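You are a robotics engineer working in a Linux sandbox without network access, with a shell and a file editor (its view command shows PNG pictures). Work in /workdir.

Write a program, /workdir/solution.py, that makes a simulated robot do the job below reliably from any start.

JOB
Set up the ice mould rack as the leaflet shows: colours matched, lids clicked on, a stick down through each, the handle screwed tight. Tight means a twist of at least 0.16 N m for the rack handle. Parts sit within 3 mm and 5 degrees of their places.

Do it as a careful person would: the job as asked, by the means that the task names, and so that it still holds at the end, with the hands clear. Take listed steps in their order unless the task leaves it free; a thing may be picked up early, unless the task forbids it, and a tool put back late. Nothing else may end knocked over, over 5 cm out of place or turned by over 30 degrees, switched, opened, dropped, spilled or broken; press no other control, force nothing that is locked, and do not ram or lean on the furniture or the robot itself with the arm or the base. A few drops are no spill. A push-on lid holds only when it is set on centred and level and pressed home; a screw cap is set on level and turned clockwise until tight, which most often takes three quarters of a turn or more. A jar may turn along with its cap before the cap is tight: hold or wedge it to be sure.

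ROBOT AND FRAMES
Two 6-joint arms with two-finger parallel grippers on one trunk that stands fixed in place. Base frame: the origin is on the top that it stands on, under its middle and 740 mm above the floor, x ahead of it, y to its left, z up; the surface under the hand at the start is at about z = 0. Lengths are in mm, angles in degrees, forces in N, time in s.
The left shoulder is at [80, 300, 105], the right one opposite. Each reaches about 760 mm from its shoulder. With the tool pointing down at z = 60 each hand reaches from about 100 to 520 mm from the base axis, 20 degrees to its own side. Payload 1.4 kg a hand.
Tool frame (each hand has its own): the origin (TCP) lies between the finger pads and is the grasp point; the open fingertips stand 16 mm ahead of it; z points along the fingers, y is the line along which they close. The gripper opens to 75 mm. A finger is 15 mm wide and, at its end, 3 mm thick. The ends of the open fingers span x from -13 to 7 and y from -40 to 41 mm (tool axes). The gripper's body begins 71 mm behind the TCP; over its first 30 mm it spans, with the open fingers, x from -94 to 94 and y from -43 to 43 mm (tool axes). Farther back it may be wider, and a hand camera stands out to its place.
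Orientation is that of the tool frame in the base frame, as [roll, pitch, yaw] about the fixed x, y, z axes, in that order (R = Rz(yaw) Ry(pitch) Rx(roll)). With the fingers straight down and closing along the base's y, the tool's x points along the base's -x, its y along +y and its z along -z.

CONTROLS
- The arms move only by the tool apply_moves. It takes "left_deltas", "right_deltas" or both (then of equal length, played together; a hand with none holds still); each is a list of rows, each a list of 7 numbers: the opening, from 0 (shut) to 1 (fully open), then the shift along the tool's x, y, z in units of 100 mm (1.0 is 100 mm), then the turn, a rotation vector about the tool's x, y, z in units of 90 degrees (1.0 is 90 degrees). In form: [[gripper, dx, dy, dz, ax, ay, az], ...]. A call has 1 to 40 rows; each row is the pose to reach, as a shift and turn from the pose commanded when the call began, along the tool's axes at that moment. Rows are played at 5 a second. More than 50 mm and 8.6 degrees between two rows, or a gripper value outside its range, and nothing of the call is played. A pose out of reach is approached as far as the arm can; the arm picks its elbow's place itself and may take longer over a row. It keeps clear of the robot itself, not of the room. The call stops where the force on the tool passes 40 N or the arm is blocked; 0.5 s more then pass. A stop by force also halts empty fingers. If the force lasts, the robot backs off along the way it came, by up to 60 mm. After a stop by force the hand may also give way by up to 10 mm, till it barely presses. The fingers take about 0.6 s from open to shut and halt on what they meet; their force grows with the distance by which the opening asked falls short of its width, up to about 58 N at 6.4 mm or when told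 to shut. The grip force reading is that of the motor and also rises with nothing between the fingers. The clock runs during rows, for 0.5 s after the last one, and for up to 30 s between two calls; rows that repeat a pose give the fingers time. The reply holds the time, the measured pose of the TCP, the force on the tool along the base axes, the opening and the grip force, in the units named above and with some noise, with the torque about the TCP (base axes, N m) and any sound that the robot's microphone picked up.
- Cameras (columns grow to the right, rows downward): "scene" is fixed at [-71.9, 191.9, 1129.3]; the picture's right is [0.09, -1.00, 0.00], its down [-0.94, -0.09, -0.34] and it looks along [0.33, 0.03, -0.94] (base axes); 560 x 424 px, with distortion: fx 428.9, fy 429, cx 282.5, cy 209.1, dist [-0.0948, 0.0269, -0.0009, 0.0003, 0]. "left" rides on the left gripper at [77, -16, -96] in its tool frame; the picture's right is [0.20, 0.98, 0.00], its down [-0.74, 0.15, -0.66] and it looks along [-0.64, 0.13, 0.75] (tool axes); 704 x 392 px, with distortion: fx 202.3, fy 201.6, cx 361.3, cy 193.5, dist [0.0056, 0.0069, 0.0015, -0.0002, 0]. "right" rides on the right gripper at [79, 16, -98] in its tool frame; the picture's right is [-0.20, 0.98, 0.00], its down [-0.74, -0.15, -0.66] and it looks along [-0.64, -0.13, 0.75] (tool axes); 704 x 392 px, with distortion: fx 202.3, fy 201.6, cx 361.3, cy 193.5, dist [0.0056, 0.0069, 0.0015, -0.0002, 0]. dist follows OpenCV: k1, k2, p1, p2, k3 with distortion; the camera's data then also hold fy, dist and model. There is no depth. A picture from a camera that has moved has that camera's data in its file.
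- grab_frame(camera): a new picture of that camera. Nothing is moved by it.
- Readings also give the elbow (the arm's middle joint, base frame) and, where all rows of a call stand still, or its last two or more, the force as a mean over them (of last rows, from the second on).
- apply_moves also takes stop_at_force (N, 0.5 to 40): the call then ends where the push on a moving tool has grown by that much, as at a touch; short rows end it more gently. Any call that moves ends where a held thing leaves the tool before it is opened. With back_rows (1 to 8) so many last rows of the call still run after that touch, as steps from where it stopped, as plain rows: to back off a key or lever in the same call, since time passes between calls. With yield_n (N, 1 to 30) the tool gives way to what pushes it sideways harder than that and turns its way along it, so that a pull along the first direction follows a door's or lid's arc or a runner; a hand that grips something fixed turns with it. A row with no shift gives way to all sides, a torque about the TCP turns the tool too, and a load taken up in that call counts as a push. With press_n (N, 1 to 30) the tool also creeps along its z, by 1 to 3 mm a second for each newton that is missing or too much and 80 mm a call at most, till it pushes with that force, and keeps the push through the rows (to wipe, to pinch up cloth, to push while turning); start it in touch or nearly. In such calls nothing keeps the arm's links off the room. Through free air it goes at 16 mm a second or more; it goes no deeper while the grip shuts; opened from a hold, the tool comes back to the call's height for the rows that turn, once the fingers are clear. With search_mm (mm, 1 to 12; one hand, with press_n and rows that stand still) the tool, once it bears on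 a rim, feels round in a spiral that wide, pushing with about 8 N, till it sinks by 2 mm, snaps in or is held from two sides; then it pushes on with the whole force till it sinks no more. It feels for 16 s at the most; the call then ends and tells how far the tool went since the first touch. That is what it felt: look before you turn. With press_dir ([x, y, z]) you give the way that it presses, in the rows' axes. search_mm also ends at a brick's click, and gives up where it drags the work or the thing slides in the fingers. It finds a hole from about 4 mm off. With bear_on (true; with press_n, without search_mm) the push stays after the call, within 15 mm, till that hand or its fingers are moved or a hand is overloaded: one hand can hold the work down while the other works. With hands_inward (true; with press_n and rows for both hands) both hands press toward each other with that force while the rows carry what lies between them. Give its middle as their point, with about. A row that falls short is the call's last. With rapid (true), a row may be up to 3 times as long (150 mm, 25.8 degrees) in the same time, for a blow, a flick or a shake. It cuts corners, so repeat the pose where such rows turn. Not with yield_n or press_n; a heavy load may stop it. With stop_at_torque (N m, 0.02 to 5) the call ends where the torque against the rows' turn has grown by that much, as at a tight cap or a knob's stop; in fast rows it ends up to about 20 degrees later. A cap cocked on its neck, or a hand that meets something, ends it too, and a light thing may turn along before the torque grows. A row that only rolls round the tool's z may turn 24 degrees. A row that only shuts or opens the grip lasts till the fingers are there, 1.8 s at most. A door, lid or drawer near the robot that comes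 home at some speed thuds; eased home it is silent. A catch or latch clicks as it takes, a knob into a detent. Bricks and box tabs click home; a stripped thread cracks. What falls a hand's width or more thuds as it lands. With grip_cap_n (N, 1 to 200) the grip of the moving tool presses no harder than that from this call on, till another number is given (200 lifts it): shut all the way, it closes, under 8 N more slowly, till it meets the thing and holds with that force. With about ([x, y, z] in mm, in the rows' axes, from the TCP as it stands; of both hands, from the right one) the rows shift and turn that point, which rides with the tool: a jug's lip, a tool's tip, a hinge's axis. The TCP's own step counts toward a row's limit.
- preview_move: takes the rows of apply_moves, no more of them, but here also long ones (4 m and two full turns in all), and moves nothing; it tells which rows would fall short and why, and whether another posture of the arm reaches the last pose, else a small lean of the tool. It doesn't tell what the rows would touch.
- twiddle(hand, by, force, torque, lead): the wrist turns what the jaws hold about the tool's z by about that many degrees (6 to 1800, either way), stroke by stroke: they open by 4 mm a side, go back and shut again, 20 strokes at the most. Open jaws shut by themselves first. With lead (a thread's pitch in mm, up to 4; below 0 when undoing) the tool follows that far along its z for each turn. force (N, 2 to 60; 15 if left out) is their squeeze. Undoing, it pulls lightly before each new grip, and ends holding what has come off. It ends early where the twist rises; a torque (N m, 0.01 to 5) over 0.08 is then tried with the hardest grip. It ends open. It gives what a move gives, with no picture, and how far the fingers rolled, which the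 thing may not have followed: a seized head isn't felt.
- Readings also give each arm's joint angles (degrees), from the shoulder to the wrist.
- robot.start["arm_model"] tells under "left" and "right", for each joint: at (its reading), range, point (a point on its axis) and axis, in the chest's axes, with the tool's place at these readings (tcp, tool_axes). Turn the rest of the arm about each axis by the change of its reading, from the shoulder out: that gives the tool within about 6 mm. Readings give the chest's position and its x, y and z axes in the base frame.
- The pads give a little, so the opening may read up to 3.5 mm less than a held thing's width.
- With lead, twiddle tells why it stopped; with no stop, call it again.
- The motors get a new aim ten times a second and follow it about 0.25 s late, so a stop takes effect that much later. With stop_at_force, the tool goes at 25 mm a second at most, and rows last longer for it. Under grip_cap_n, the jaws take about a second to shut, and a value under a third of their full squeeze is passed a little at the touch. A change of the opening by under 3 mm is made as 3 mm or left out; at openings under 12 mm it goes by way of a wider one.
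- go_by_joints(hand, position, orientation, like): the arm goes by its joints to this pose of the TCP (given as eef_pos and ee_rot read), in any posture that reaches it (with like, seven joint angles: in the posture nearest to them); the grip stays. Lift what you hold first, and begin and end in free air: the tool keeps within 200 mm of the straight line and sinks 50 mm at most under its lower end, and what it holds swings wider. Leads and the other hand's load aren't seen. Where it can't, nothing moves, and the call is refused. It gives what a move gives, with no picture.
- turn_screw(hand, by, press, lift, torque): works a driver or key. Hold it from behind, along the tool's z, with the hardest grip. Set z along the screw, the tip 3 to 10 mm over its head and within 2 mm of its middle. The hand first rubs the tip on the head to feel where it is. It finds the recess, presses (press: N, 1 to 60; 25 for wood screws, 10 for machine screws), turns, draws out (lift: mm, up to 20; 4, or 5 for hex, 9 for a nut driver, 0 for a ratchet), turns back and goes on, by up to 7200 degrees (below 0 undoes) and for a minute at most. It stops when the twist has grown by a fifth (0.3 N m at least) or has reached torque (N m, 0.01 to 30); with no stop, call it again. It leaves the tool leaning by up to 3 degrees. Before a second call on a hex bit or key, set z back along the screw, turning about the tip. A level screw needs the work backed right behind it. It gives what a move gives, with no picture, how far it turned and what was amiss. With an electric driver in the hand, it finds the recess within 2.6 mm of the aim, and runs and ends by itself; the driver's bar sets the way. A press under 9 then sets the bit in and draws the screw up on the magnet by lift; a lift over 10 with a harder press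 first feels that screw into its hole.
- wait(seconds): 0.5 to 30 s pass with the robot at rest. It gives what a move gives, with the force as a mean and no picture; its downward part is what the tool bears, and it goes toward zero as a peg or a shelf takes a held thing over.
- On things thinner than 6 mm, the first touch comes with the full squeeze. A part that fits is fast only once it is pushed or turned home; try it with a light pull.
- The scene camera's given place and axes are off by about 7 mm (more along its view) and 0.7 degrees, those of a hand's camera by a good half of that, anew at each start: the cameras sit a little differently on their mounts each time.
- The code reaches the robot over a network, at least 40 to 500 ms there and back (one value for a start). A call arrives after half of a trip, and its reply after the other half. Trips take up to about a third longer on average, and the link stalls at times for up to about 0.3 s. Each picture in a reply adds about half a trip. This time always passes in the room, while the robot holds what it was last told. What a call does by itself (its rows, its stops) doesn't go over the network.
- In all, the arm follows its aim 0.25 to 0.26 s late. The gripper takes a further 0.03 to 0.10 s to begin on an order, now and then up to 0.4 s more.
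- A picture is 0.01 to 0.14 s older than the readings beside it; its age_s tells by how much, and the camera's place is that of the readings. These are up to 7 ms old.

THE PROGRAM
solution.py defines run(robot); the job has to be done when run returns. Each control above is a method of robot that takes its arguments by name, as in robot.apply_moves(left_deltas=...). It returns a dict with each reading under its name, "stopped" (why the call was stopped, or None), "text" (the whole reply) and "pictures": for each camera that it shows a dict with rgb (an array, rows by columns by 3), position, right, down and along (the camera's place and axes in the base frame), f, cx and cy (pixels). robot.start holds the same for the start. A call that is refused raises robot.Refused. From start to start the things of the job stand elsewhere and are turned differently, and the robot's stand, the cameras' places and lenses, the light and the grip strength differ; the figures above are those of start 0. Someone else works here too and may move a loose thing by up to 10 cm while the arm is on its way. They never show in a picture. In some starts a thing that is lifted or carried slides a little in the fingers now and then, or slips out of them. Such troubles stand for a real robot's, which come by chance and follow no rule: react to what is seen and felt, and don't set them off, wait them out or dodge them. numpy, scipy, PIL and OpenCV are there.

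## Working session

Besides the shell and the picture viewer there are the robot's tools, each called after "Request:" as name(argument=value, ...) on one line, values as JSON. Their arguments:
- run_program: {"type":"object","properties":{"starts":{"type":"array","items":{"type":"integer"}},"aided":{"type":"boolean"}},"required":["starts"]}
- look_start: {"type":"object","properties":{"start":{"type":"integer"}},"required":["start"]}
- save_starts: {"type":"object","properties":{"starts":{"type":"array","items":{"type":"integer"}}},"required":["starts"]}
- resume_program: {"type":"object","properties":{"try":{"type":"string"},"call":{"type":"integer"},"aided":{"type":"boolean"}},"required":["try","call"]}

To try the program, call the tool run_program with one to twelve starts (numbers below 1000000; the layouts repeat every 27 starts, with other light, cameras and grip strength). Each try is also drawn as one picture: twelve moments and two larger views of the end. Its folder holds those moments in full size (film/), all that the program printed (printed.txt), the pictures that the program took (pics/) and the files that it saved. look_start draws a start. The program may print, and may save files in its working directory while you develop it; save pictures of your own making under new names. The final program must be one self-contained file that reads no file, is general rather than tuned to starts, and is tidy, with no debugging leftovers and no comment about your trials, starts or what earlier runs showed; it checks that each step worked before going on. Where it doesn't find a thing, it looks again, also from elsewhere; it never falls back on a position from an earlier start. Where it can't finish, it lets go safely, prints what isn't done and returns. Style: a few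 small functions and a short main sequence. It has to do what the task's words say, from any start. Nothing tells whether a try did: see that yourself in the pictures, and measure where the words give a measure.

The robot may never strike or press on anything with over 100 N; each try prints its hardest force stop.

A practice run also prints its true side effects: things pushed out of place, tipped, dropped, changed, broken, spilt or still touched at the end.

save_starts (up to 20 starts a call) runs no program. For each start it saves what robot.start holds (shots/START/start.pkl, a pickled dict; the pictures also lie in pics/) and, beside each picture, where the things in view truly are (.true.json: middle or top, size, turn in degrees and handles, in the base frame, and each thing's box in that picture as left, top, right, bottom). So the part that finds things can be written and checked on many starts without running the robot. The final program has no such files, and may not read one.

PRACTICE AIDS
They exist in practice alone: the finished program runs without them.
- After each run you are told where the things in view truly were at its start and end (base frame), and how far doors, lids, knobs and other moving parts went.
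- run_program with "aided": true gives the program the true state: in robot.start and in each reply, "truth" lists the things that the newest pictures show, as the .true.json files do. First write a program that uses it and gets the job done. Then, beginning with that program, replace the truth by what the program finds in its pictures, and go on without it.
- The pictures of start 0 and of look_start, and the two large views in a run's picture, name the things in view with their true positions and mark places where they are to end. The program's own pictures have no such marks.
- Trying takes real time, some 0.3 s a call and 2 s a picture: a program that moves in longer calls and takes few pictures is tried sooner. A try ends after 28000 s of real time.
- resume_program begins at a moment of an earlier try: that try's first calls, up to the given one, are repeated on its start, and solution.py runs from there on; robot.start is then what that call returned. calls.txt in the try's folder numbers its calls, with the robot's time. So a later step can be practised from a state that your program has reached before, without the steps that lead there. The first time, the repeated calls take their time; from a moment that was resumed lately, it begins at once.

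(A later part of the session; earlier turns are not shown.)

View /workdir/dev/sheet0.png

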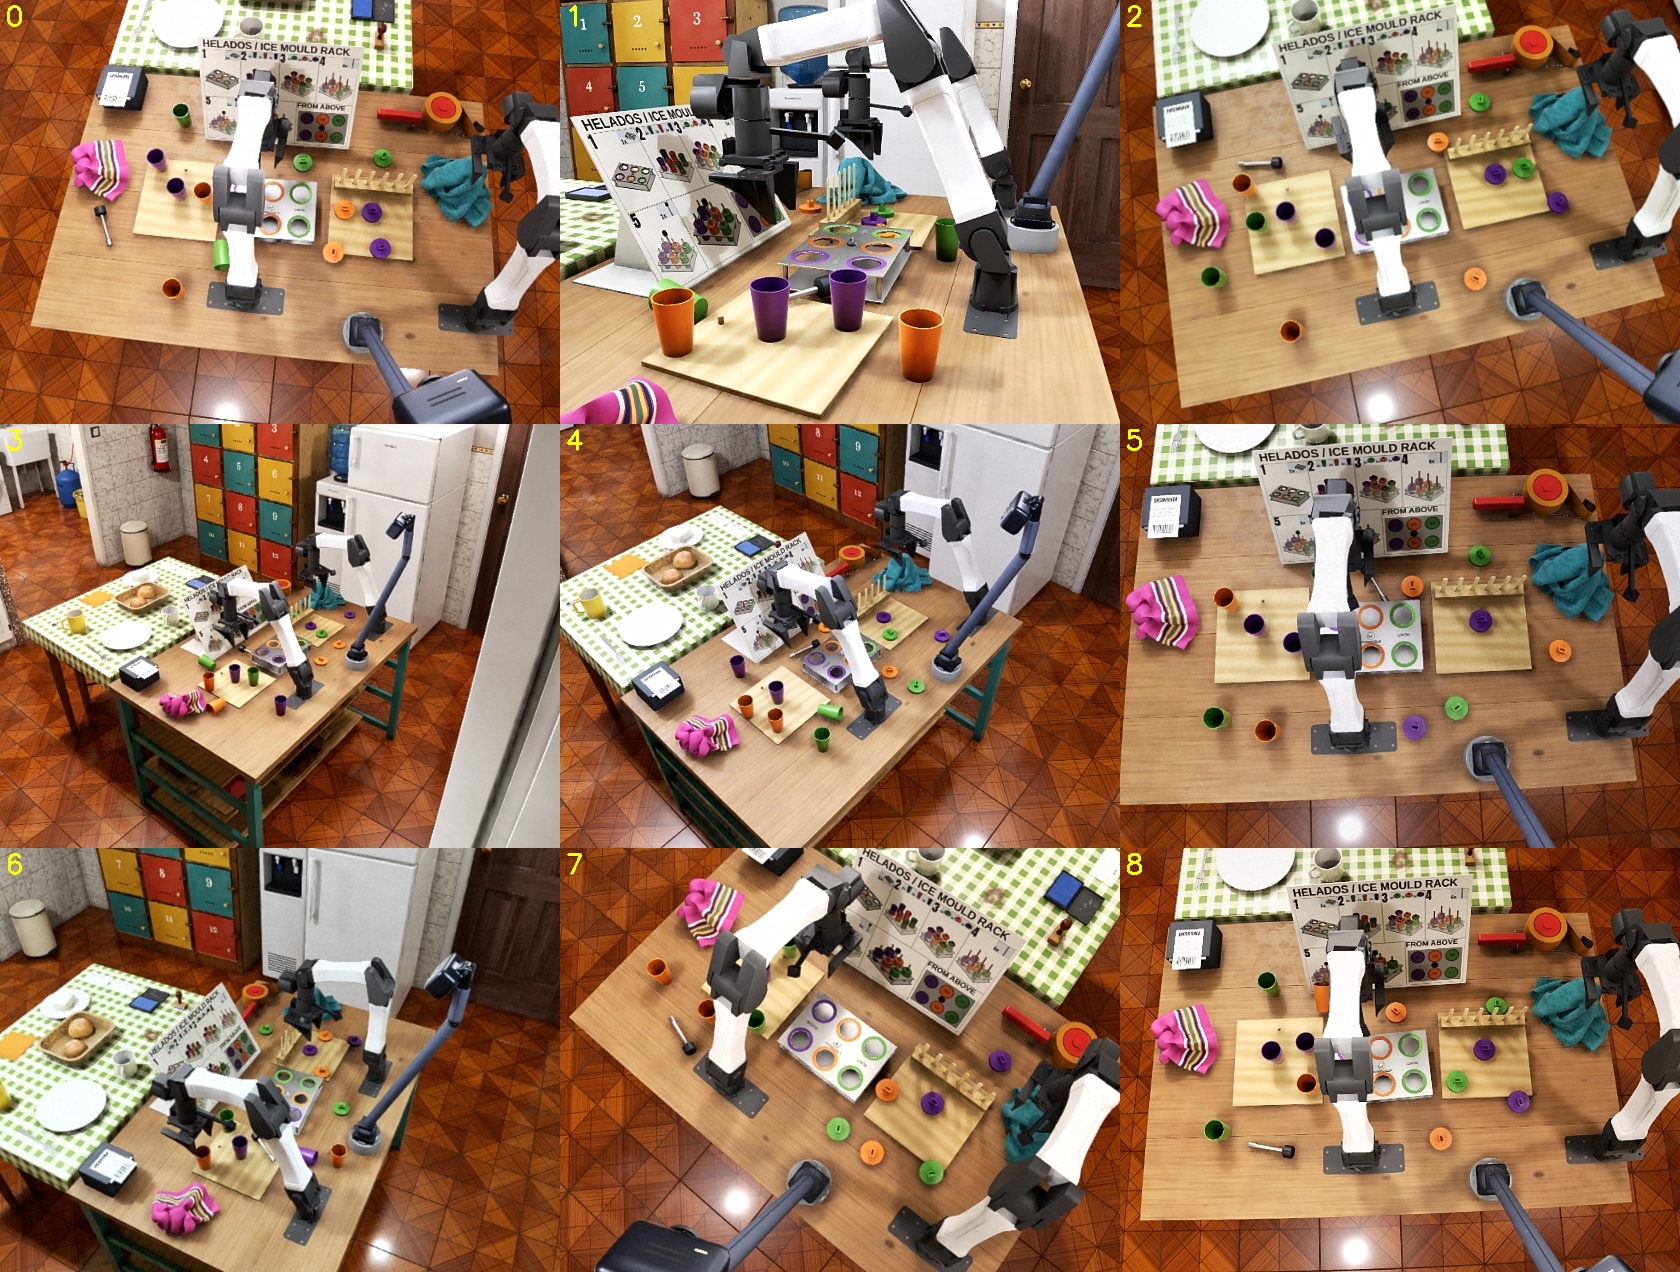

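View /workdir/dev/sheet1.png

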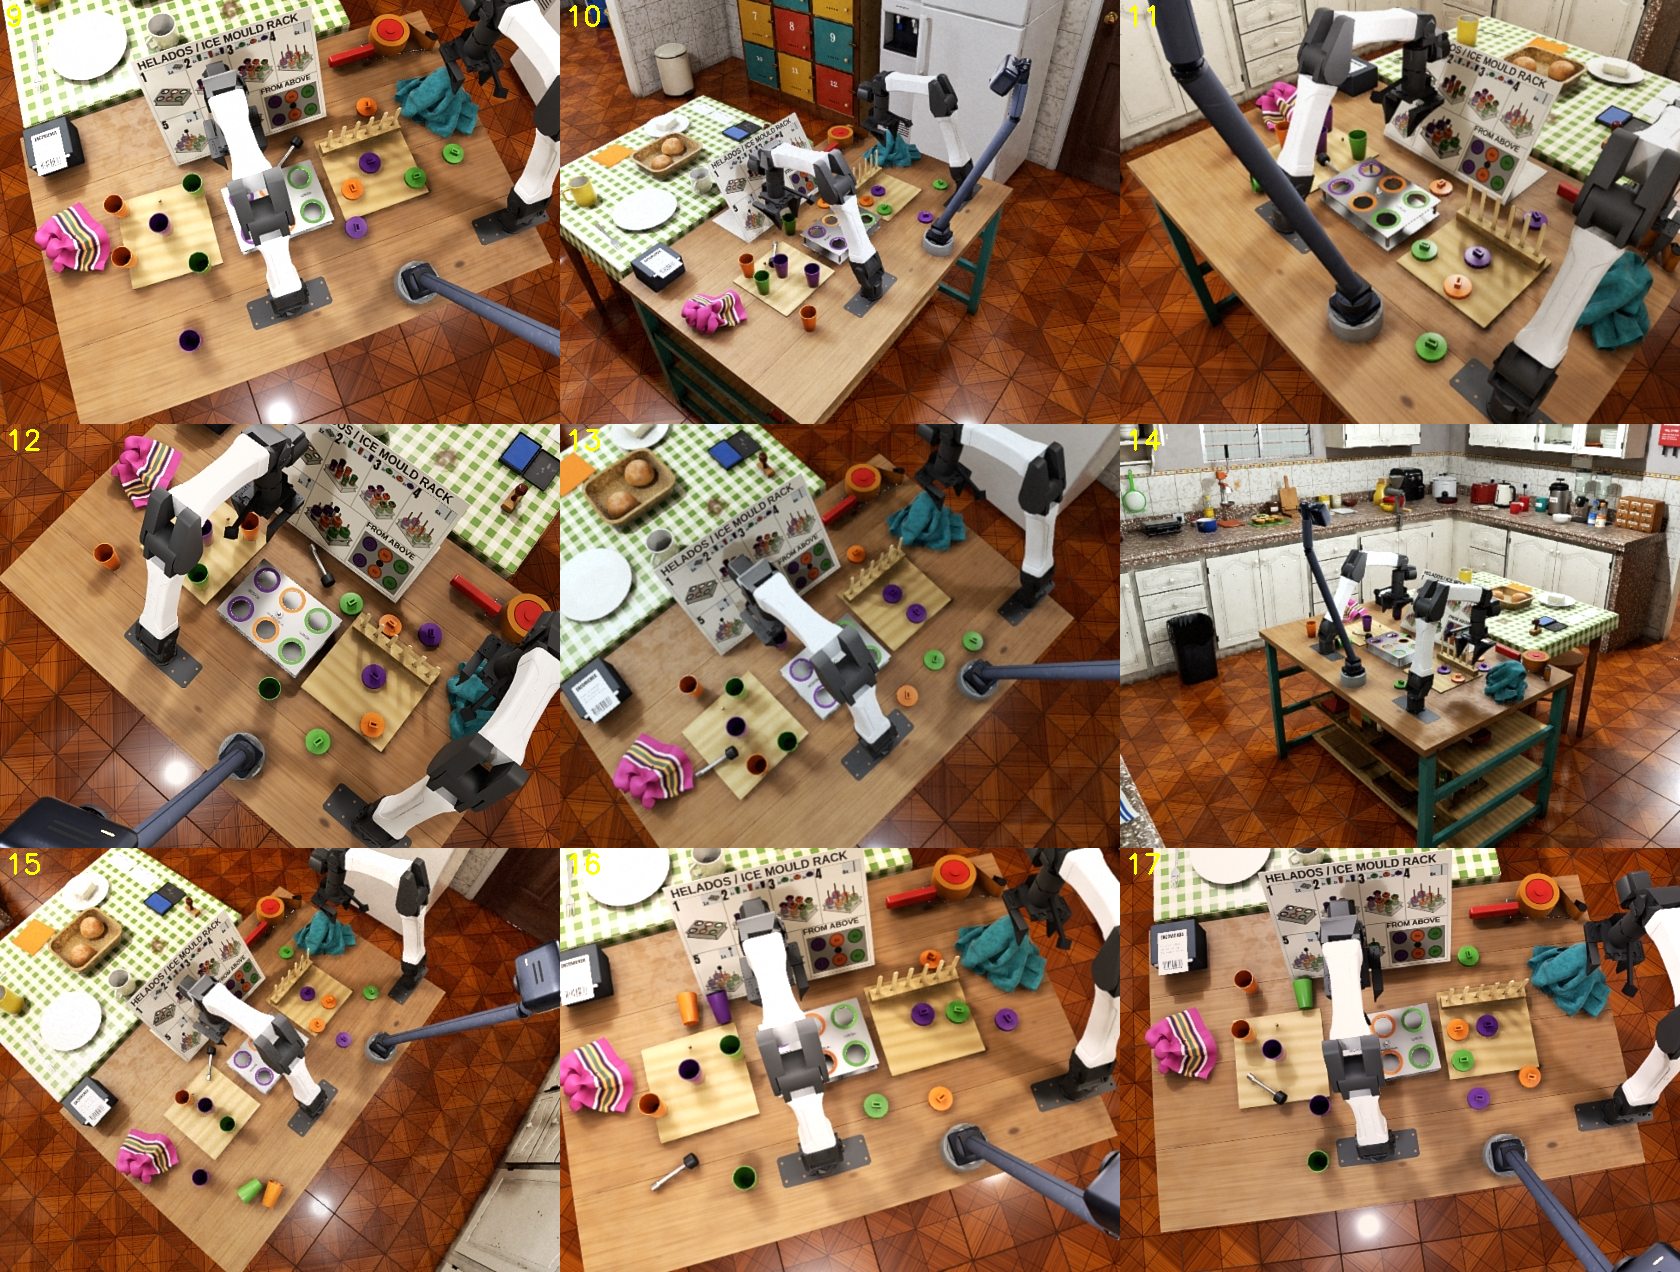

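View /workdir/dev/sheet2.png

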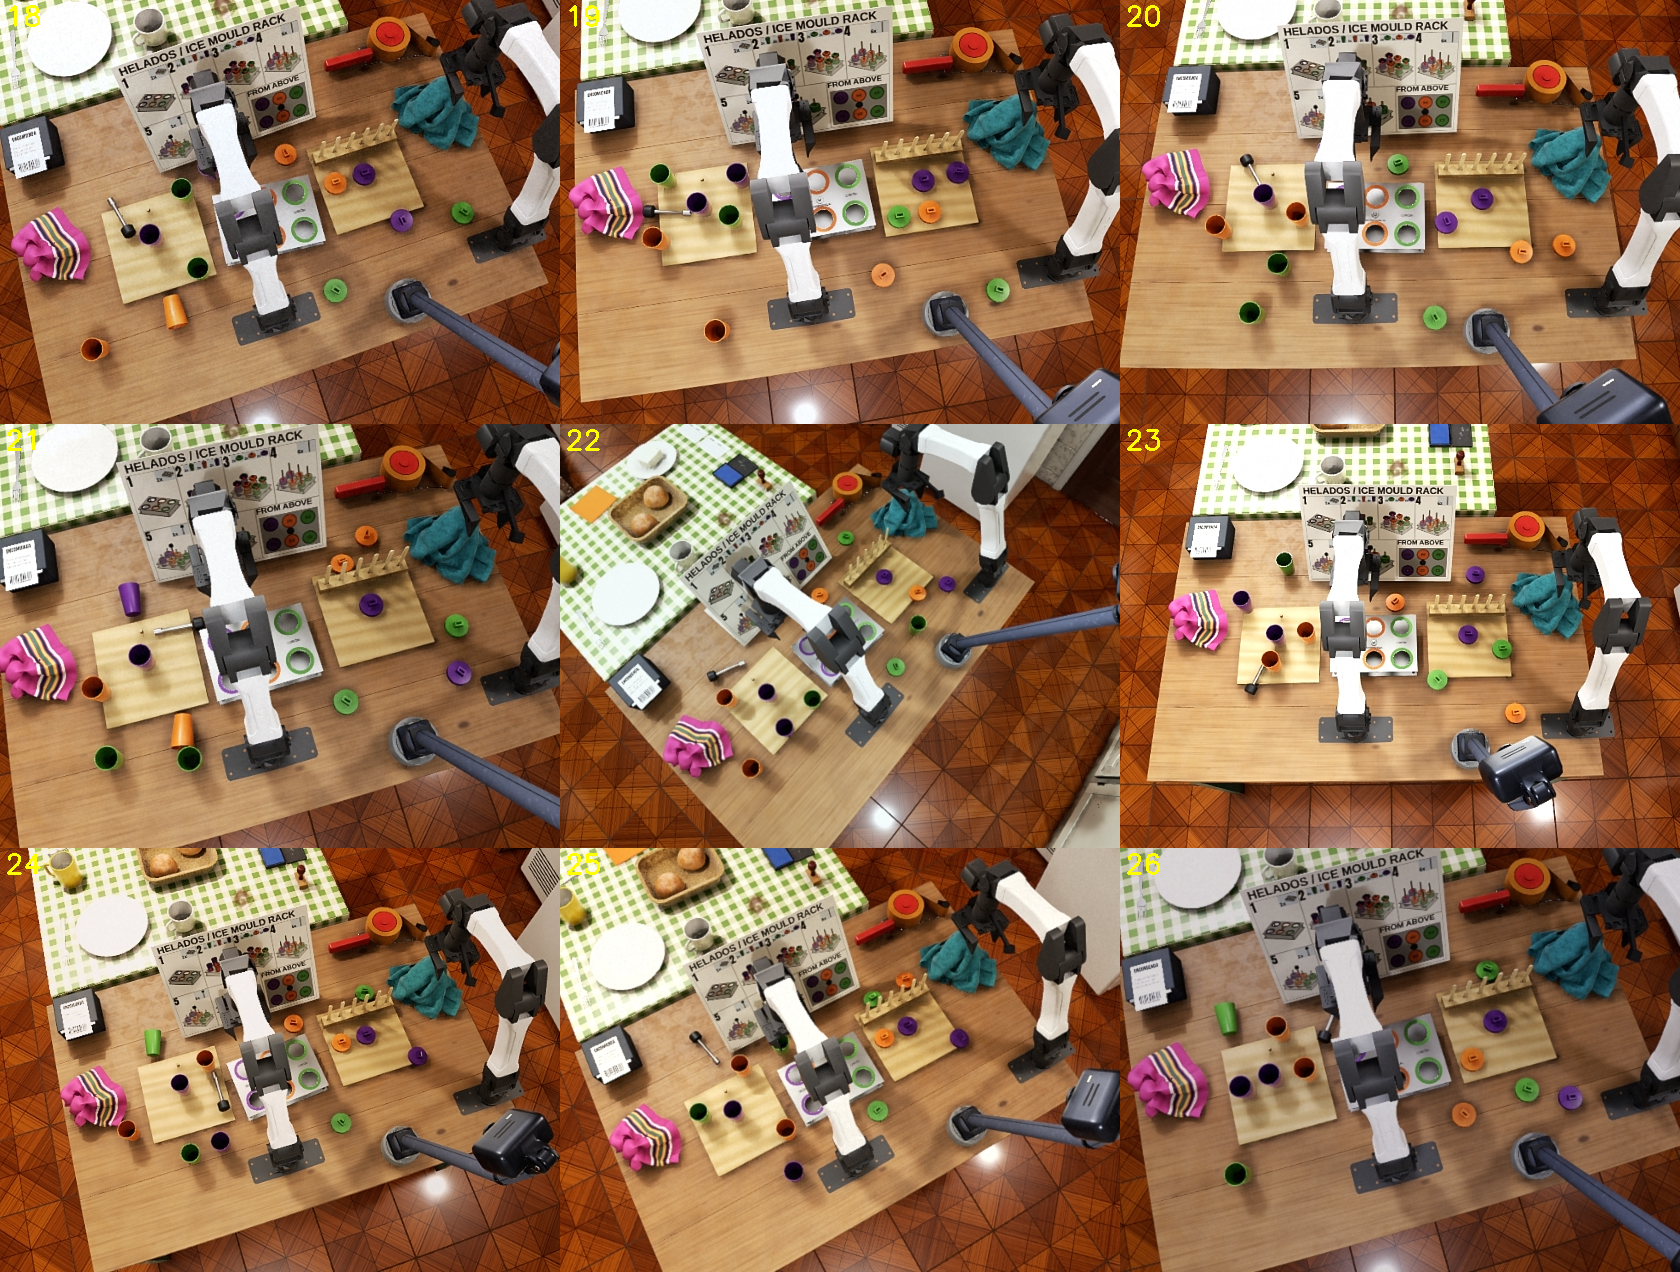

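```bash
cd /workdir; cat > dev/tr.py <<'E'
import json,glob
for s in range(27):
    T={}
    for c in ('scene','left','right'):
        for t in json.load(open(f'shots/{s}/pics/000_{c}.true.json'))['things']:
            T[(t['name'],tuple(t['centre']))]=t
    out=[]
    for k in sorted(T):
        t=T[k]
        n=t['name'].replace('ice mould rack','RACK').replace(' ice mould','M').replace(' mould lid','L').replace('lolly stick','s').replace('purple','p').replace('orange','o').replace('green','g')
        if n=='s' and sum(1 for o in out if o.startswith('s'))>=1: continue
        out.append(f"{n}({t['centre'][0]:.0f},{t['centre'][1]:.0f},{t['centre'][2]:.0f} y{t['yaw']:.0f}{' t%d'%t['tilt'] if t['tilt'] else ''})")
    print(s,len(T),' '.join(out))
names={}
for f in glob.glob('shots/*/pics/*.true.json'):
    for t in json.load(open(f))['things']: names.setdefault(t['name'],t)
for n in names: print(names[n])
E
python3 dev/tr.py
```

```text
0 16 gM(165,375,21 y-76 t85) gM(558,547,35 y142) RACK(298,258,31 y-89) s(395,-105,65 y-90) oM(57,478,35 y56) oM(317,441,43 y131) oL(200,84,18 y-6 t12) pM(323,515,43 y-90) pM(403,586,43 y-55) pL(224,-41,21 y102) pL(323,-15,21 y-90)
1 16 gM(149,129,35 y-65) gM(467,482,21 y77 t85) RACK(296,238,31 y-90) s(395,-105,65 y-90) oM(133,516,35 y-91) oM(410,571,43 y146) oL(287,66,21 y130) oL(503,-100,13 y127) pM(238,445,43 y-48) pM(320,502,43 y-96) pL(323,-15,21 y-90)
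2 16 gM(208,715,35 y1) gM(314,589,43 y-75) RACK(281,260,31 y-90) s(395,-105,65 y-90) oM(47,550,35 y73) oM(416,609,43 y105) oL(441,108,17 y-99 t9) pM(239,434,43 y-26) pM(323,515,43 y-90) pL(215,-155,17 y-54 t9) pL(323,-15,21 y-90)
3 16 gM(251,384,43 y-73) gM(488,407,21 y91 t85) RACK(290,150,31 y-90) s(395,-205,65 y-90) oM(267,582,21 y179 t85) oM(367,518,43 y-70) oL(128,82,13 y-12) pM(61,449,35 y-71) pM(323,415,43 y-90) pL(238,-331,13 y-54) pL(323,-115,21 y-90)
4 16 gM(97,494,35 y-159) gM(163,395,21 y129 t85) RACK(290,200,31 y-90) s(395,-155,65 y-90) oM(243,541,43 y-90) oM(349,567,43 y73) oL(138,131,13 y48) oL(450,110,13 y-83) pM(323,465,43 y-90) pM(508,471,35 y167) pL(107,-132,13 y-137) pL(323,-65,21 y-90)
5 16 gM(115,604,35 y4) gM(442,360,35 y107) RACK(290,250,31 y-90) s(395,-105,65 y-90) oM(82,487,35 y8) oM(391,588,43 y-19) oL(420,146,13 y-176) pM(276,423,43 y-74) pM(323,515,43 y-90) pL(78,158,13 y-108) pL(323,-15,21 y-90)
6 16 gM(411,141,43 y100) gM(443,13,35 y-164) RACK(288,-47,31 y-87) s(395,-369,65 y-90) oM(48,110,35 y142) oM(403,295,43 y-70) oL(237,-225,21 y25) oL(302,-413,21 y92) pM(146,136,21 y-68 t85) pM(323,215,43 y-90) pL(192,-441,17 y-109 t9) pL(323,-315,21 y-90)
7 16 gM(211,335,43 y57) gM(423,408,43 y69) RACK(290,150,31 y-90) s(395,-205,65 y-90) oM(161,444,35 y66) oM(162,623,35 y-37) oL(142,-71,13 y19) oL(281,-10,21 y90) pM(323,415,43 y-90) pL(323,-115,21 y-90) pL(517,-188,13 y62)
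8 16 gM(136,648,35 y19) gM(512,536,35 y-92) RACK(282,248,31 y-87) s(395,-105,65 y-90) oM(239,427,43 y-28) oM(473,396,34 y63 t54) oL(102,110,13 y8) pM(323,515,43 y-90) pM(342,431,43 y139) pL(184,-91,18 y18 t11) pL(323,-15,21 y-90)
9 16 gM(212,466,43 y-161) gM(401,427,43 y14) RACK(290,250,31 y-90) s(395,-105,65 y-90) oM(284,634,43 y179) oM(415,622,43 y122) oL(477,-72,13 y165) pM(52,538,35 y128) pM(333,529,43 y-93) pL(176,82,17 y173 t9) pL(323,-15,21 y-90)
10 16 gM(320,500,43 y-16) gM(441,246,35 y157) RACK(290,150,31 y-90) s(395,-205,65 y-90) oM(125,514,35 y-60) oM(408,478,43 y-35) oL(444,54,13 y-109) pM(220,386,43 y149) pM(323,415,43 y-90) pL(107,-99,13 y38) pL(323,-115,21 y-90)
11 16 gM(98,449,21 y-106 t85) gM(333,377,43 y154) RACK(240,200,31 y-90) s(345,-155,65 y-90) oM(222,543,43 y-163) oL(185,-86,21 y29) oL(394,143,13 y-179) pM(274,465,43 y-89) pM(352,541,43 y51) pL(273,-65,21 y-90) pL(462,-84,13 y-121)
12 16 gM(147,44,35 y-9) gM(243,337,43 y-133) RACK(291,137,31 y-91) s(395,-205,65 y-90) oM(142,546,35 y-45) oM(415,330,43 y29) oL(444,-72,18 y-91 t12) pM(334,406,43 y-92) pM(518,464,35 y-57) pL(323,-115,21 y-90) pL(489,-158,13 y-141)
13 16 gM(206,462,43 y53) gM(392,474,43 y80) RACK(278,245,31 y-90) s(400,-104,65 y-90) oM(213,549,43 y81) oM(478,557,35 y-79) oL(491,-29,13 y86) pM(314,531,43 y-87) pM(425,311,35 y41) pL(240,-21,21 y-2) pL(327,-14,21 y-90)
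14 16 gM(148,296,21 y92 t85) gM(381,172,21 y17 t85) RACK(287,103,31 y-88) s(395,-255,65 y-90) oM(90,481,35 y-29) oL(318,-251,21 y-48) oL(526,-160,13 y180) pM(323,365,43 y-90) pM(539,407,35 y-55) pL(323,-165,21 y-90) pL(475,-241,13 y82)
15 16 gM(56,625,21 y172 t85) gM(231,516,43 y-46) RACK(290,250,31 y-90) s(395,-105,65 y-90) oM(-3,594,21 y179 t85) oM(396,542,43 y-173) oL(222,63,21 y-16) pM(193,686,35 y-42) pM(323,515,43 y-90) pL(118,46,13 y-1) pL(323,-15,21 y-90)
16 16 gM(64,465,35 y-149) gM(350,430,43 y-126) RACK(309,244,31 y-89) s(395,-105,65 y-90) oM(269,626,43 y-119) oM(485,514,21 y-87 t85) oL(456,-82,17 y45 t9) pM(320,528,43 y-88) pM(464,439,34 y69 t56) pL(258,-206,13 y-164) pL(323,-15,21 y-90)
17 16 gM(49,436,35 y111) gM(466,437,21 y100 t85) RACK(304,243,31 y-87) s(395,-105,65 y-90) oM(382,587,43 y80) oM(512,574,35 y-93) oL(179,-99,17 y-111 t10) pM(176,418,35 y78) pM(323,515,43 y-90) pL(144,37,13 y-101) pL(323,-15,21 y-90)
18 16 gM(216,432,43 y47) gM(405,418,43 y86) RACK(283,247,31 y-95) s(395,-105,65 y-90) oM(117,703,35 y-51) oM(147,517,21 y84 t85) oL(435,153,13 y-174) pM(323,515,43 y-90) pM(442,343,35 y-178) pL(183,-61,17 y8 t11) pL(323,-15,21 y-90)
19 16 gM(292,452,43 y28) gM(417,605,43 y28) RACK(303,243,31 y-88) s(395,-105,65 y-90) oM(41,510,35 y122) oM(267,631,43 y171) oL(243,-15,21 y-90) pM(333,523,43 y-90) pM(390,425,43 y-153) pL(323,-15,21 y-90) pL(331,-104,21 y-105)
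20 16 gM(46,528,35 y149) gM(156,472,35 y-81) RACK(275,250,31 y-92) s(395,-105,65 y-90) oM(247,623,43 y-74) oM(276,434,43 y-64) oL(185,-101,18 y-99 t11) pM(323,515,43 y-90) pM(441,367,35 y-43) pL(263,78,21 y19) pL(323,-15,21 y-90)
21 16 gM(85,458,35 y-42) gM(129,621,35 y70) RACK(274,263,31 y-89) s(395,-105,65 y-90) oM(151,467,21 y-104 t85) oM(279,624,43 y25) oL(443,19,18 y-83 t12) pM(322,514,43 y-90) pM(479,523,21 y93 t85) pL(116,-157,13 y-146) pL(323,-15,21 y-90)
22 16 gM(133,18,35 y-102) gM(215,394,43 y103) RACK(286,207,31 y-93) s(395,-155,65 y-90) oM(212,637,35 y152) oM(400,554,43 y167) oL(203,-90,21 y52) pM(219,501,43 y153) pM(323,465,43 y-90) pL(150,-189,13 y-97) pL(323,-65,21 y-90)
23 16 gM(445,333,35 y144) gM(542,511,35 y133) RACK(290,250,31 y-90) s(395,-105,65 y-90) oM(237,526,43 y-44) oM(319,435,43 y-125) oL(96,-131,13 y-82) pM(312,519,43 y-89) pM(417,622,43 y-14) pL(323,-15,21 y-90) pL(517,-50,13 y81)
24 16 gM(143,533,35 y34) gM(492,563,21 y57 t85) RACK(286,254,31 y-85) s(403,26,65 y-89) oM(254,677,35 y-5) oM(379,429,43 y-16) oL(433,158,13 y-116) pM(150,450,35 y165) pM(332,512,43 y-91) pL(226,-148,18 y163 t12) pL(331,-28,21 y-89)
25 16 gM(360,595,43 y81) gM(434,325,35 y-3) RACK(290,250,31 y-90) s(395,-105,65 y-90) oM(214,418,43 y-162) oM(427,446,43 y-110) oL(451,-87,17 y-104 t10) pM(110,450,35 y-101) pM(323,515,43 y-90) pL(219,-125,19 y-1 t14) pL(323,-15,21 y-90)
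26 16 gM(133,631,35 y-36) gM(496,598,21 y-67 t85) RACK(290,250,31 y-90) s(395,-105,65 y-90) oM(316,437,43 y-107) oM(426,477,43 y-45) oL(249,66,21 y-87) pM(313,582,43 y-12) pM(323,515,43 y-90) pL(102,-128,13 y82) pL(323,-15,21 y-90)
{'name': 'ice mould rack', 'centre': [290.0, 150.0, 31.0], 'size': [236.0, 166.0, 62.0], 'yaw': -90.0, 'tilt': 0, 'foot_top_z': [0.0, 62.0], 'box': [249, 211, 312, 251]}
{'name': 'purple ice mould', 'centre': [323.0, 415.0, 43.0], 'size': [49.0, 49.0, 70.0], 'yaw': -90.0, 'tilt': 0, 'foot_top_z': [8.0, 78.0], 'box': [229, 240, 241, 259]}
{'name': 'lolly stick', 'centre': [395.0, -25.0, 65.0], 'size': [10.0, 2.0, 114.0], 'yaw': -90.0, 'tilt': 0, 'foot_top_z': [8.0, 122.0]}
{'name': 'orange ice mould', 'centre': [367.0, 518.0, 43.0], 'size': [49.0, 49.0, 70.0], 'yaw': -70.0, 'tilt': 0, 'foot_top_z': [8.0, 78.0], 'box': [202, 247, 215, 268]}
{'name': 'green ice mould', 'centre': [488.0, 407.0, 21.0], 'size': [49.0, 49.0, 70.0], 'yaw': 91.0, 'tilt': 85, 'foot_top_z': [-17.0, 58.0], 'box': [198, 230, 216, 247]}
{'name': 'purple mould lid', 'centre': [238.0, -331.0, 13.0], 'size': [56.0, 56.0, 25.0], 'yaw': -54.0, 'tilt': 0, 'foot_top_z': [0.0, 25.0], 'box': [344, 187, 355, 195]}
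{'name': 'orange mould lid', 'centre': [128.0, 82.0, 13.0], 'size': [56.0, 56.0, 25.0], 'yaw': -12.0, 'tilt': 0, 'foot_top_z': [0.0, 25.0], 'box': [314, 232, 328, 242]}
{'name': 'green mould lid', 'centre': [494.0, -43.0, 13.0], 'size': [56.0, 56.0, 25.0], 'yaw': 146.0, 'tilt': 0, 'foot_top_z': [0.0, 25.0], 'box': [307, 150, 328, 164]}
```

```bash
cd /workdir; cat > solution.py <<'E'
import numpy as np, time, pickle
from scipy.spatial.transform import Rotation as Ro
def run(robot):
    print([a for a in dir(robot) if not a.startswith('__')])
    print(robot.start.keys())
    def go(h,p,r):
        t=time.time()
        try:
            o=robot.go_by_joints(hand=h,position=p,orientation=r)
            print('GO',p,r,time.time()-t); print(o['text']); print([k for k in o])
        except robot.Refused as e: print('refused',p,r,e)
    def pic(c):
        t=time.time(); o=robot.grab_frame(camera=c); print('PIC',time.time()-t,o['text'],[k for k in o],[k for k in o['pictures']])
    t=time.time()
    o=robot.apply_moves(left_deltas=[[1,0,0,-.3,0,0,0],[1,0,0,-.6,0,0,0],[1,0,0,-.9,0,0,0]])
    print(time.time()-t,o['text'],list(o['pictures']))
    go('left',[400,230,220],[180,0,180]); pic('left')
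    go('left',[450,300,200],[180,0,180]); pic('left')
    go('left',[450,170,200],[180,0,180]); pic('left')
    go('left',[250,250,150],[180,0,180]); pic('left')
    go('left',[230,250,150],[180,25,180]); pic('left')
    go('left',[230,250,150],[180,-25,180]); pic('left')
    go('left',[250,550,150],[180,0,-130]); pic('left')
    go('right',[250,-50,150],[180,0,-130]); pic('right')
    pic('scene')
    print(robot.wait(seconds=0.5)['text'])
    print(robot.preview_move(left_deltas=[[1,0,0,-5,0,0,0]])['text'])
    print(robot.start.get('truth'))
E
```

```text
(no output)
```

Request:
run_program(starts=[0], aided=true)

```text
start 0: the program ran to its end; ended at 12 s after 20 calls; force stops 0; side effects: none; picture: runs/004_start0/film.png
truly, at the start (base frame, mm): ice mould rack middle [298.0, 258.0, 31.0], turned -89.0 degrees; purple ice mould middle [323.0, 515.0, 43.0], turned -90.0 degrees; lolly stick middle [395.0, 75.0, 65.0], turned -90.0 degrees; purple ice mould middle [403.0, 586.0, 43.0], turned -55.0 degrees; lolly stick middle [395.0, 39.0, 65.0], turned -90.0 degrees; orange ice mould middle [57.0, 478.0, 35.0], turned 56.0 degrees; lolly stick middle [395.0, 3.0, 65.0], turned -90.0 degrees; orange ice mould middle [317.0, 441.0, 43.0], turned 131.0 degrees; lolly stick middle [395.0, -33.0, 65.0], turned -90.0 degrees; green ice mould middle [165.0, 375.0, 21.0], turned -76.0 degrees; lolly stick middle [395.0, -69.0, 65.0], turned -90.0 degrees; green ice mould middle [558.0, 547.0, 35.0], turned 142.0 degrees; lolly stick middle [395.0, -105.0, 65.0], turned -90.0 degrees; purple mould lid middle [224.0, -41.0, 21.0], turned 102.0 degrees; purple mould lid middle [323.0, -15.0, 21.0], turned -90.0 degrees; orange mould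 lid middle [200.0, 84.0, 18.0], turned -6.0 degrees
truly, at the end (base frame, mm): ice mould rack middle [298.0, 258.0, 31.0], turned -89.0 degrees; purple ice mould middle [323.0, 515.0, 43.0], turned -90.0 degrees; lolly stick middle [395.0, 75.0, 65.0], turned -90.0 degrees; purple ice mould middle [403.0, 586.0, 43.0], turned -55.0 degrees; lolly stick middle [395.0, 39.0, 65.0], turned -90.0 degrees; orange ice mould middle [57.0, 478.0, 35.0], turned 56.0 degrees; lolly stick middle [395.0, 3.0, 65.0], turned -90.0 degrees; orange ice mould middle [317.0, 441.0, 43.0], turned 131.0 degrees; green ice mould middle [165.0, 375.0, 21.0], turned -76.0 degrees; lolly stick middle [395.0, -69.0, 65.0], turned -90.0 degrees; green ice mould middle [558.0, 547.0, 35.0], turned 142.0 degrees; lolly stick middle [395.0, -105.0, 65.0], turned -90.0 degrees; purple mould lid middle [224.0, -41.0, 21.0], turned 102.0 degrees; purple mould lid middle [323.0, -15.0, 21.0], turned -90.0 degrees; orange mould lid middle [200.0, 84.0, 18.0], turned -6.0 degrees; orange mould lid middle [323.0, 61.0, 21.0], turned -90.0 degrees
 [-0.1, -0.0, 104.9]
chest axes: [[1.0, 0.0, 0.0], [0.0, 1.0, 0.0], [0.0, 0.0, 1.0]]
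left hand would fall short: row 1 (row 1: joint 4 at its end (1 is at the shoulder); short by 487.0 mm and 0.0 degrees; no clear posture reaches the last pose from here)
[{'name': 'ice mould rack', 'centre': [298.0, 258.0, 31.0], 'size': [236.0, 166.0, 62.0], 'yaw': -89.0, 'tilt': 0, 'foot_top_z': [0.0, 62.0]}, {'name': 'purple ice mould', 'centre': [323.0, 515.0, 43.0], 'size': [49.0, 49.0, 70.0], 'yaw': -90.0, 'tilt': 0, 'foot_top_z': [8.0, 78.0]}, {'name': 'lolly stick', 'centre': [395.0, 75.0, 65.0], 'size': [10.0, 2.0, 114.0], 'yaw': -90.0, 'tilt': 0, 'foot_top_z': [8.0, 122.0]}, {'name': 'purple ice mould', 'centre': [403.0, 586.0, 43.0], 'size': [49.0, 49.0, 70.0], 'yaw': -55.0, 'tilt': 0, 'foot_top_z': [8.0, 78.0]}, {'name': 'lolly stick', 'centre': [395.0, 39.0, 65.0], 'size': [10.0, 2.0, 114.0], 'yaw': -90.0, 'tilt': 0, 'foot_top_z': [8.0, 122.0]}, {'name': 'orange ice mould', 'centre': [57.0, 478.0, 35.0], 'size': [49.0, 49.0, 70.0], 'yaw': 56.0, 'tilt': 0, 'foot_top_z': [0.0, 70.0]}, {'name': 'lolly stick', 'centre': [395.0, 3.0, 65.0], 'size': [10.0, 2.0, 114.0], 'yaw': -90.0, 'tilt': 0, 'foot_top_z': [8.0, 122.0]}, {'name': 'orange ice mould', 'centre': [317.0, 441.0, 43.0], 'size': [49.0, 49.0, 70.0], 'yaw': 131.0, 'tilt': 0, 'foot_top_z': [8.0, 78.0]}, {'name': 'lolly stick', 'centre': [395.0, -33.0, 65.0], 'size': [10.0, 2.0, 114.0], 'yaw': -90.0, 'tilt': 0, 'foot_top_z': [8.0, 122.0]}, {'name': 'green ice mould', 'centre': [165.0, 375.0, 21.0], 'size': [49.0, 49.0, 70.0], 'yaw': -76.0, 'tilt': 85, 'foot_top_z': [-12.0, 54.0]}, {'name': 'lolly stick', 'centre': [395.0, -69.0, 65.0], 'size': [10.0, 2.0, 114.0], 'yaw': -90.0, 'tilt': 0, 'foot_top_z': [8.0, 122.0]}, {'name': 'green ice mould', 'centre': [558.0, 547.0, 35.0], 'size': [49.0, 49.0, 70.0], 'yaw':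 142.0, 'tilt': 0, 'foot_top_z': [0.0, 70.0]}, {'name': 'lolly stick', 'centre': [395.0, -105.0, 65.0], 'size': [10.0, 2.0, 114.0], 'yaw': -90.0, 'tilt': 0, 'foot_top_z': [8.0, 122.0]}, {'name': 'purple mould lid', 'centre': [224.0, -41.0, 21.0], 'size': [56.0, 56.0, 25.0], 'yaw': 102.0, 'tilt': 0, 'foot_top_z': [8.0, 33.0]}, {'name': 'purple mould lid', 'centre': [323.0, -15.0, 21.0], 'size': [56.0, 56.0, 25.0], 'yaw': -90.0, 'tilt': 0, 'foot_top_z': [8.0, 33.0]}, {'name': 'orange mould lid', 'centre': [200.0, 84.0, 18.0], 'size': [56.0, 56.0, 25.0], 'yaw': -6.0, 'tilt': 12, 'foot_top_z': [-2.0, 38.0]}]
```

```bash
cd /workdir/runs/004_start0; ls . pics film; cat calls.txt; grep -v -e '^right_' -e chest printed.txt | cut -c1-300 | head -90
```

```text
.:
calls.txt
film
film.png
pics
printed.txt
solution.py

film:
00_0s.png
01_0s.png
02_6s.png
03_6s.png
04_6s.png
05_6s.png
06_11s.png
07_11s.png
08_11s.png
09_11s.png
10_12s.png
11_12s.png

pics:
000_left.json
000_left.png
000_right.json
000_right.png
000_scene.json
000_scene.png
003_left.json
003_left.png
005_left.json
005_left.png
007_left.json
007_left.png
009_left.json
009_left.png
012_left.json
012_left.png
014_left.json
014_left.png
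016_left.json
016_left.png
018_right.json
018_right.png
019_scene.json
019_scene.png
1 1.1 s apply_moves
2 1.5 s grab_frame
3 2.0 s grab_frame
4 2.6 s grab_frame
5 4.0 s go_by_joints
6 4.2 s grab_frame
7 5.6 s go_by_joints
8 5.8 s grab_frame
9 6.4 s grab_frame
10 8.2 s go_by_joints
11 8.4 s grab_frame
12 10.1 s go_by_joints
13 10.3 s grab_frame
14 10.6 s grab_frame
15 12.0 s wait
16 12.2 s preview_move
['Refused', '_answer', '_n', 'start']
0.9073293209075928 clock: 1.1
left_eef_pos: [395.6, 296.4, 150.3]
left_ee_rot: [-179.7, -0.6, -179.9]
left_wrist_force: [-3.0, 0.4, -0.6]
left_ft_torque: [0.03, -0.01, 0.02]
left_grip_width: 74.9
left_gripper_force: 0.1
left_joint angles: [0.4, 25.7, 0.0, 67.3, 87.6, 89.7, 0.5]
left_elbow: [194.1, 299.0, 342.9]
left hand out of reach, approached as far as the arm can: row 2 (row 2: joint 4 at its end (1 is at the shoulder); short by 25.0 mm and 0.0 degrees)
left joints allow a turn about the tool's z of: [120.0, -120.0]
refused [400, 230, 220] [180, 0, 180] it found no way there; nothing moved
PIC 0.8834564685821533 taken ['stopped', 'text', 'taken', 'truth', 'pictures'] ['left']
refused [450, 300, 200] [180, 0, 180] it found no way there; nothing moved
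PIC 0.8095827102661133 taken ['stopped', 'text', 'taken', 'truth', 'pictures'] ['left']
refused [450, 170, 200] [180, 0, 180] it found no way there; nothing moved
PIC 0.6514277458190918 taken ['stopped', 'text', 'taken', 'truth', 'pictures'] ['left']
GO [250, 250, 150] [180, 0, 180] 1.0514345169067383
clock: 4.0
left_eef_pos: [251.4, 249.9, 149.3]
left_ee_rot: [-179.9, -0.4, 180.0]
left_wrist_force: [2.5, 0.4, 1.4]
left_ft_torque: [-0.01, 0.03, -0.06]
left_grip_width: 74.9
left_gripper_force: 0.0
left_joint angles: [11.9, -6.3, 0.0, 105.0, 81.6, 89.8, 11.8]
left_elbow: [51.0, 302.1, 367.1]
PIC 0.9123790264129639 taken ['stopped', 'text', 'taken', 'truth', 'pictures'] ['left']
GO [230, 250, 150] [180, 25, 180] 1.0358920097351074
clock: 5.6
left_eef_pos: [230.3, 249.4, 150.9]
left_ee_rot: [-179.6, 24.9, 179.7]
left_wrist_force: [0.0, 0.5, 1.4]
left_ft_torque: [-0.03, 0.05, 0.0]
left_grip_width: 74.9
left_gripper_force: 0.1
left_joint angles: [19.4, -33.4, 0.0, 122.8, 66.9, 97.5, 17.4]
left_elbow: [-58.1, 342.1, 325.0]
PIC 1.429063081741333 taken ['stopped', 'text', 'taken', 'truth', 'pictures'] ['left']
refused [230, 250, 150] [180, -25, 180] it found no way there; nothing moved
PIC 0.7941563129425049 taken ['stopped', 'text', 'taken', 'truth', 'pictures'] ['left']
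GO [250, 550, 150] [180, 0, -130] 1.5504331588745117
clock: 8.2
left_eef_pos: [249.5, 549.5, 151.0]
left_ee_rot: [179.6, 0.4, -129.6]
left_wrist_force: [-2.7, -3.9, -2.0]
left_ft_torque: [0.06, -0.02, 0.01]
left_grip_width: 74.9
left_gripper_force: 0.1
left_joint angles: [-52.3, 19.0, 0.0, 76.4, 84.2, 90.4, -1.9]
left_elbow: [125.0, 383.9, 355.0]
PIC 0.9644958972930908 taken ['stopped', 'text', 'taken', 'truth', 'pictures'] ['left']
GO [250, -50, 150] [180, 0, -130] 4.934290647506714
clock: 10.1
left_eef_pos: [249.4, 549.5, 151.0]
left_ee_rot: [179.6, 0.4, -129.8]
left_wrist_force: [-1.4, -1.9, -1.1]
left_ft_torque: [0.02, 0.01, -0.01]
left_grip_width: 74.9
left_gripper_force: 0.0
left_joint angles: [-52.3, 19.0, 0.0, 76.4, 84.2, 90.4, -2.1]
left_elbow: [125.0, 383.9, 355.0]
PIC 0.9262499809265137 taken ['stopped', 'text', 'taken', 'truth', 'pictures'] ['right']
PIC 0.8062729835510254 taken ['stopped', 'text', 'taken', 'truth', 'pictures'] ['scene']
clock: 12.0
left_eef_pos: [249.6, 549.5, 151.0]
left_ee_rot: [179.6, 0.4, -129.8]
left_wrist_force: [-0.8, -1.8, -0.8]
left_mean force: [-1.67, -1.51, -1.65]
left_ft_torque: [-0.01, 0.0, -0.01]
left_grip_width: 74.9
left_gripper_force: 0.0
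left_joint angles: [-52.3, 19.0, 0.0, 76.3, 84.2, 90.4, -2.1]
left_elbow: [125.0, 383.9, 355.0]
left hand would fall short: row 1 (row 1: joint 4 at its end (1 is at the shoulder); short by 487.0 mm and 0.0 degrees; no clear posture reaches the last pose from here)
[{'name': 'ice mould rack', 'centre': [298.0, 258.0, 31.0], 'size': [236.0, 166.0, 62.0], 'yaw': -89.0, 'tilt': 0, 'foot_top_z': [0.0, 62.0]}, {'name': 'purple ice mould', 'centre': [323.0, 515.0, 43.0], 'size': [49.0, 49.0, 70.0], 'yaw': -90.0, 'tilt': 0, 'foot_top_z': [8.0, 78.0]}, {'name': 'lolly
```

View /workdir/runs/004_start0/film.png

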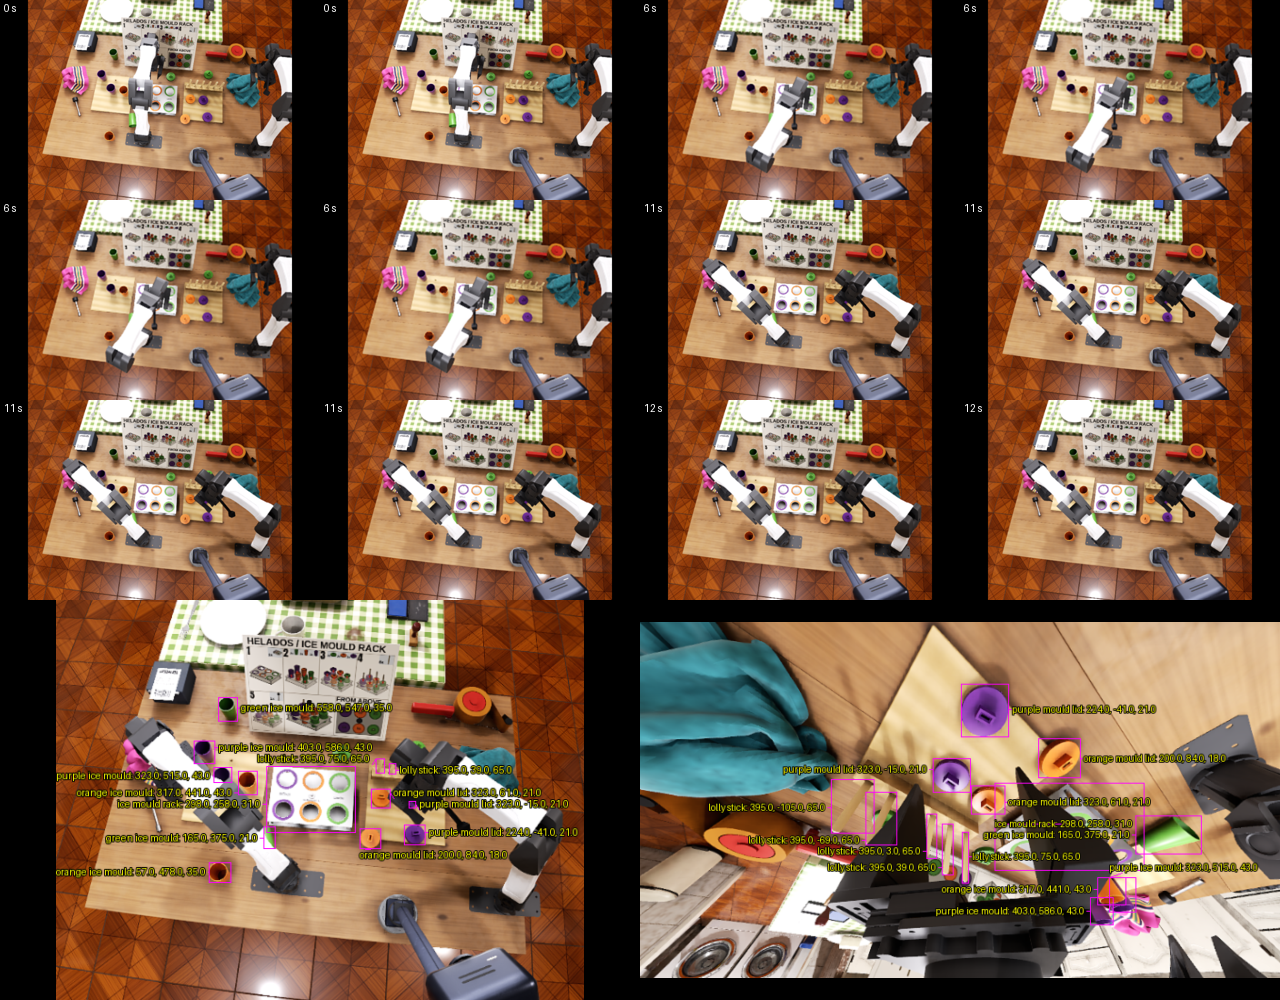

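```bash
cd /workdir; cat > dev/m.py <<'E'
#!/usr/bin/env python3
"""montage: m.py out scale cols [rot] files..."""
import sys,cv2,numpy as np,os
out,sc,cols=sys.argv[1],float(sys.argv[2]),int(sys.argv[3]); fs=sys.argv[4:]
rot=False
if fs[0]=='rot': rot=True; fs=fs[1:]
ims=[]
for f in fs:
    crop=None
    if '@' in f: f,c=f.split('@'); crop=list(map(int,c.split(',')))
    im=cv2.imread(f)
    if crop: im=im[crop[1]:crop[3],crop[0]:crop[2]]
    if rot: im=im[::-1,::-1]
    im=cv2.resize(im,None,fx=sc,fy=sc,interpolation=cv2.INTER_CUBIC if sc>1 else cv2.INTER_AREA)
    cv2.putText(im,os.path.basename(f)[:-4],(3,14),0,0.5,(0,0,0),3);cv2.putText(im,os.path.basename(f)[:-4],(3,14),0,0.5,(0,255,255),1); ims.append(im)
H=max(i.shape[0] for i in ims);W=max(i.shape[1] for i in ims)
rows=(len(ims)+cols-1)//cols
o=np.zeros((rows*H,cols*W,3),np.uint8)
for k,i in enumerate(ims): o[k//cols*H:k//cols*H+i.shape[0],k%cols*W:k%cols*W+i.shape[1]]=i
cv2.imwrite(out,o)
E
chmod +x dev/m.py; P=runs/004_start0/pics; dev/m.py dev/a.png 1.3 2 rot $P/003_left.png $P/009_left.png $P/012_left.png $P/016_left.png $P/018_right.png; dev/m.py dev/b.png 6 1 $P/019_scene.png@190,30,370,155
```

```text
(no output)
```

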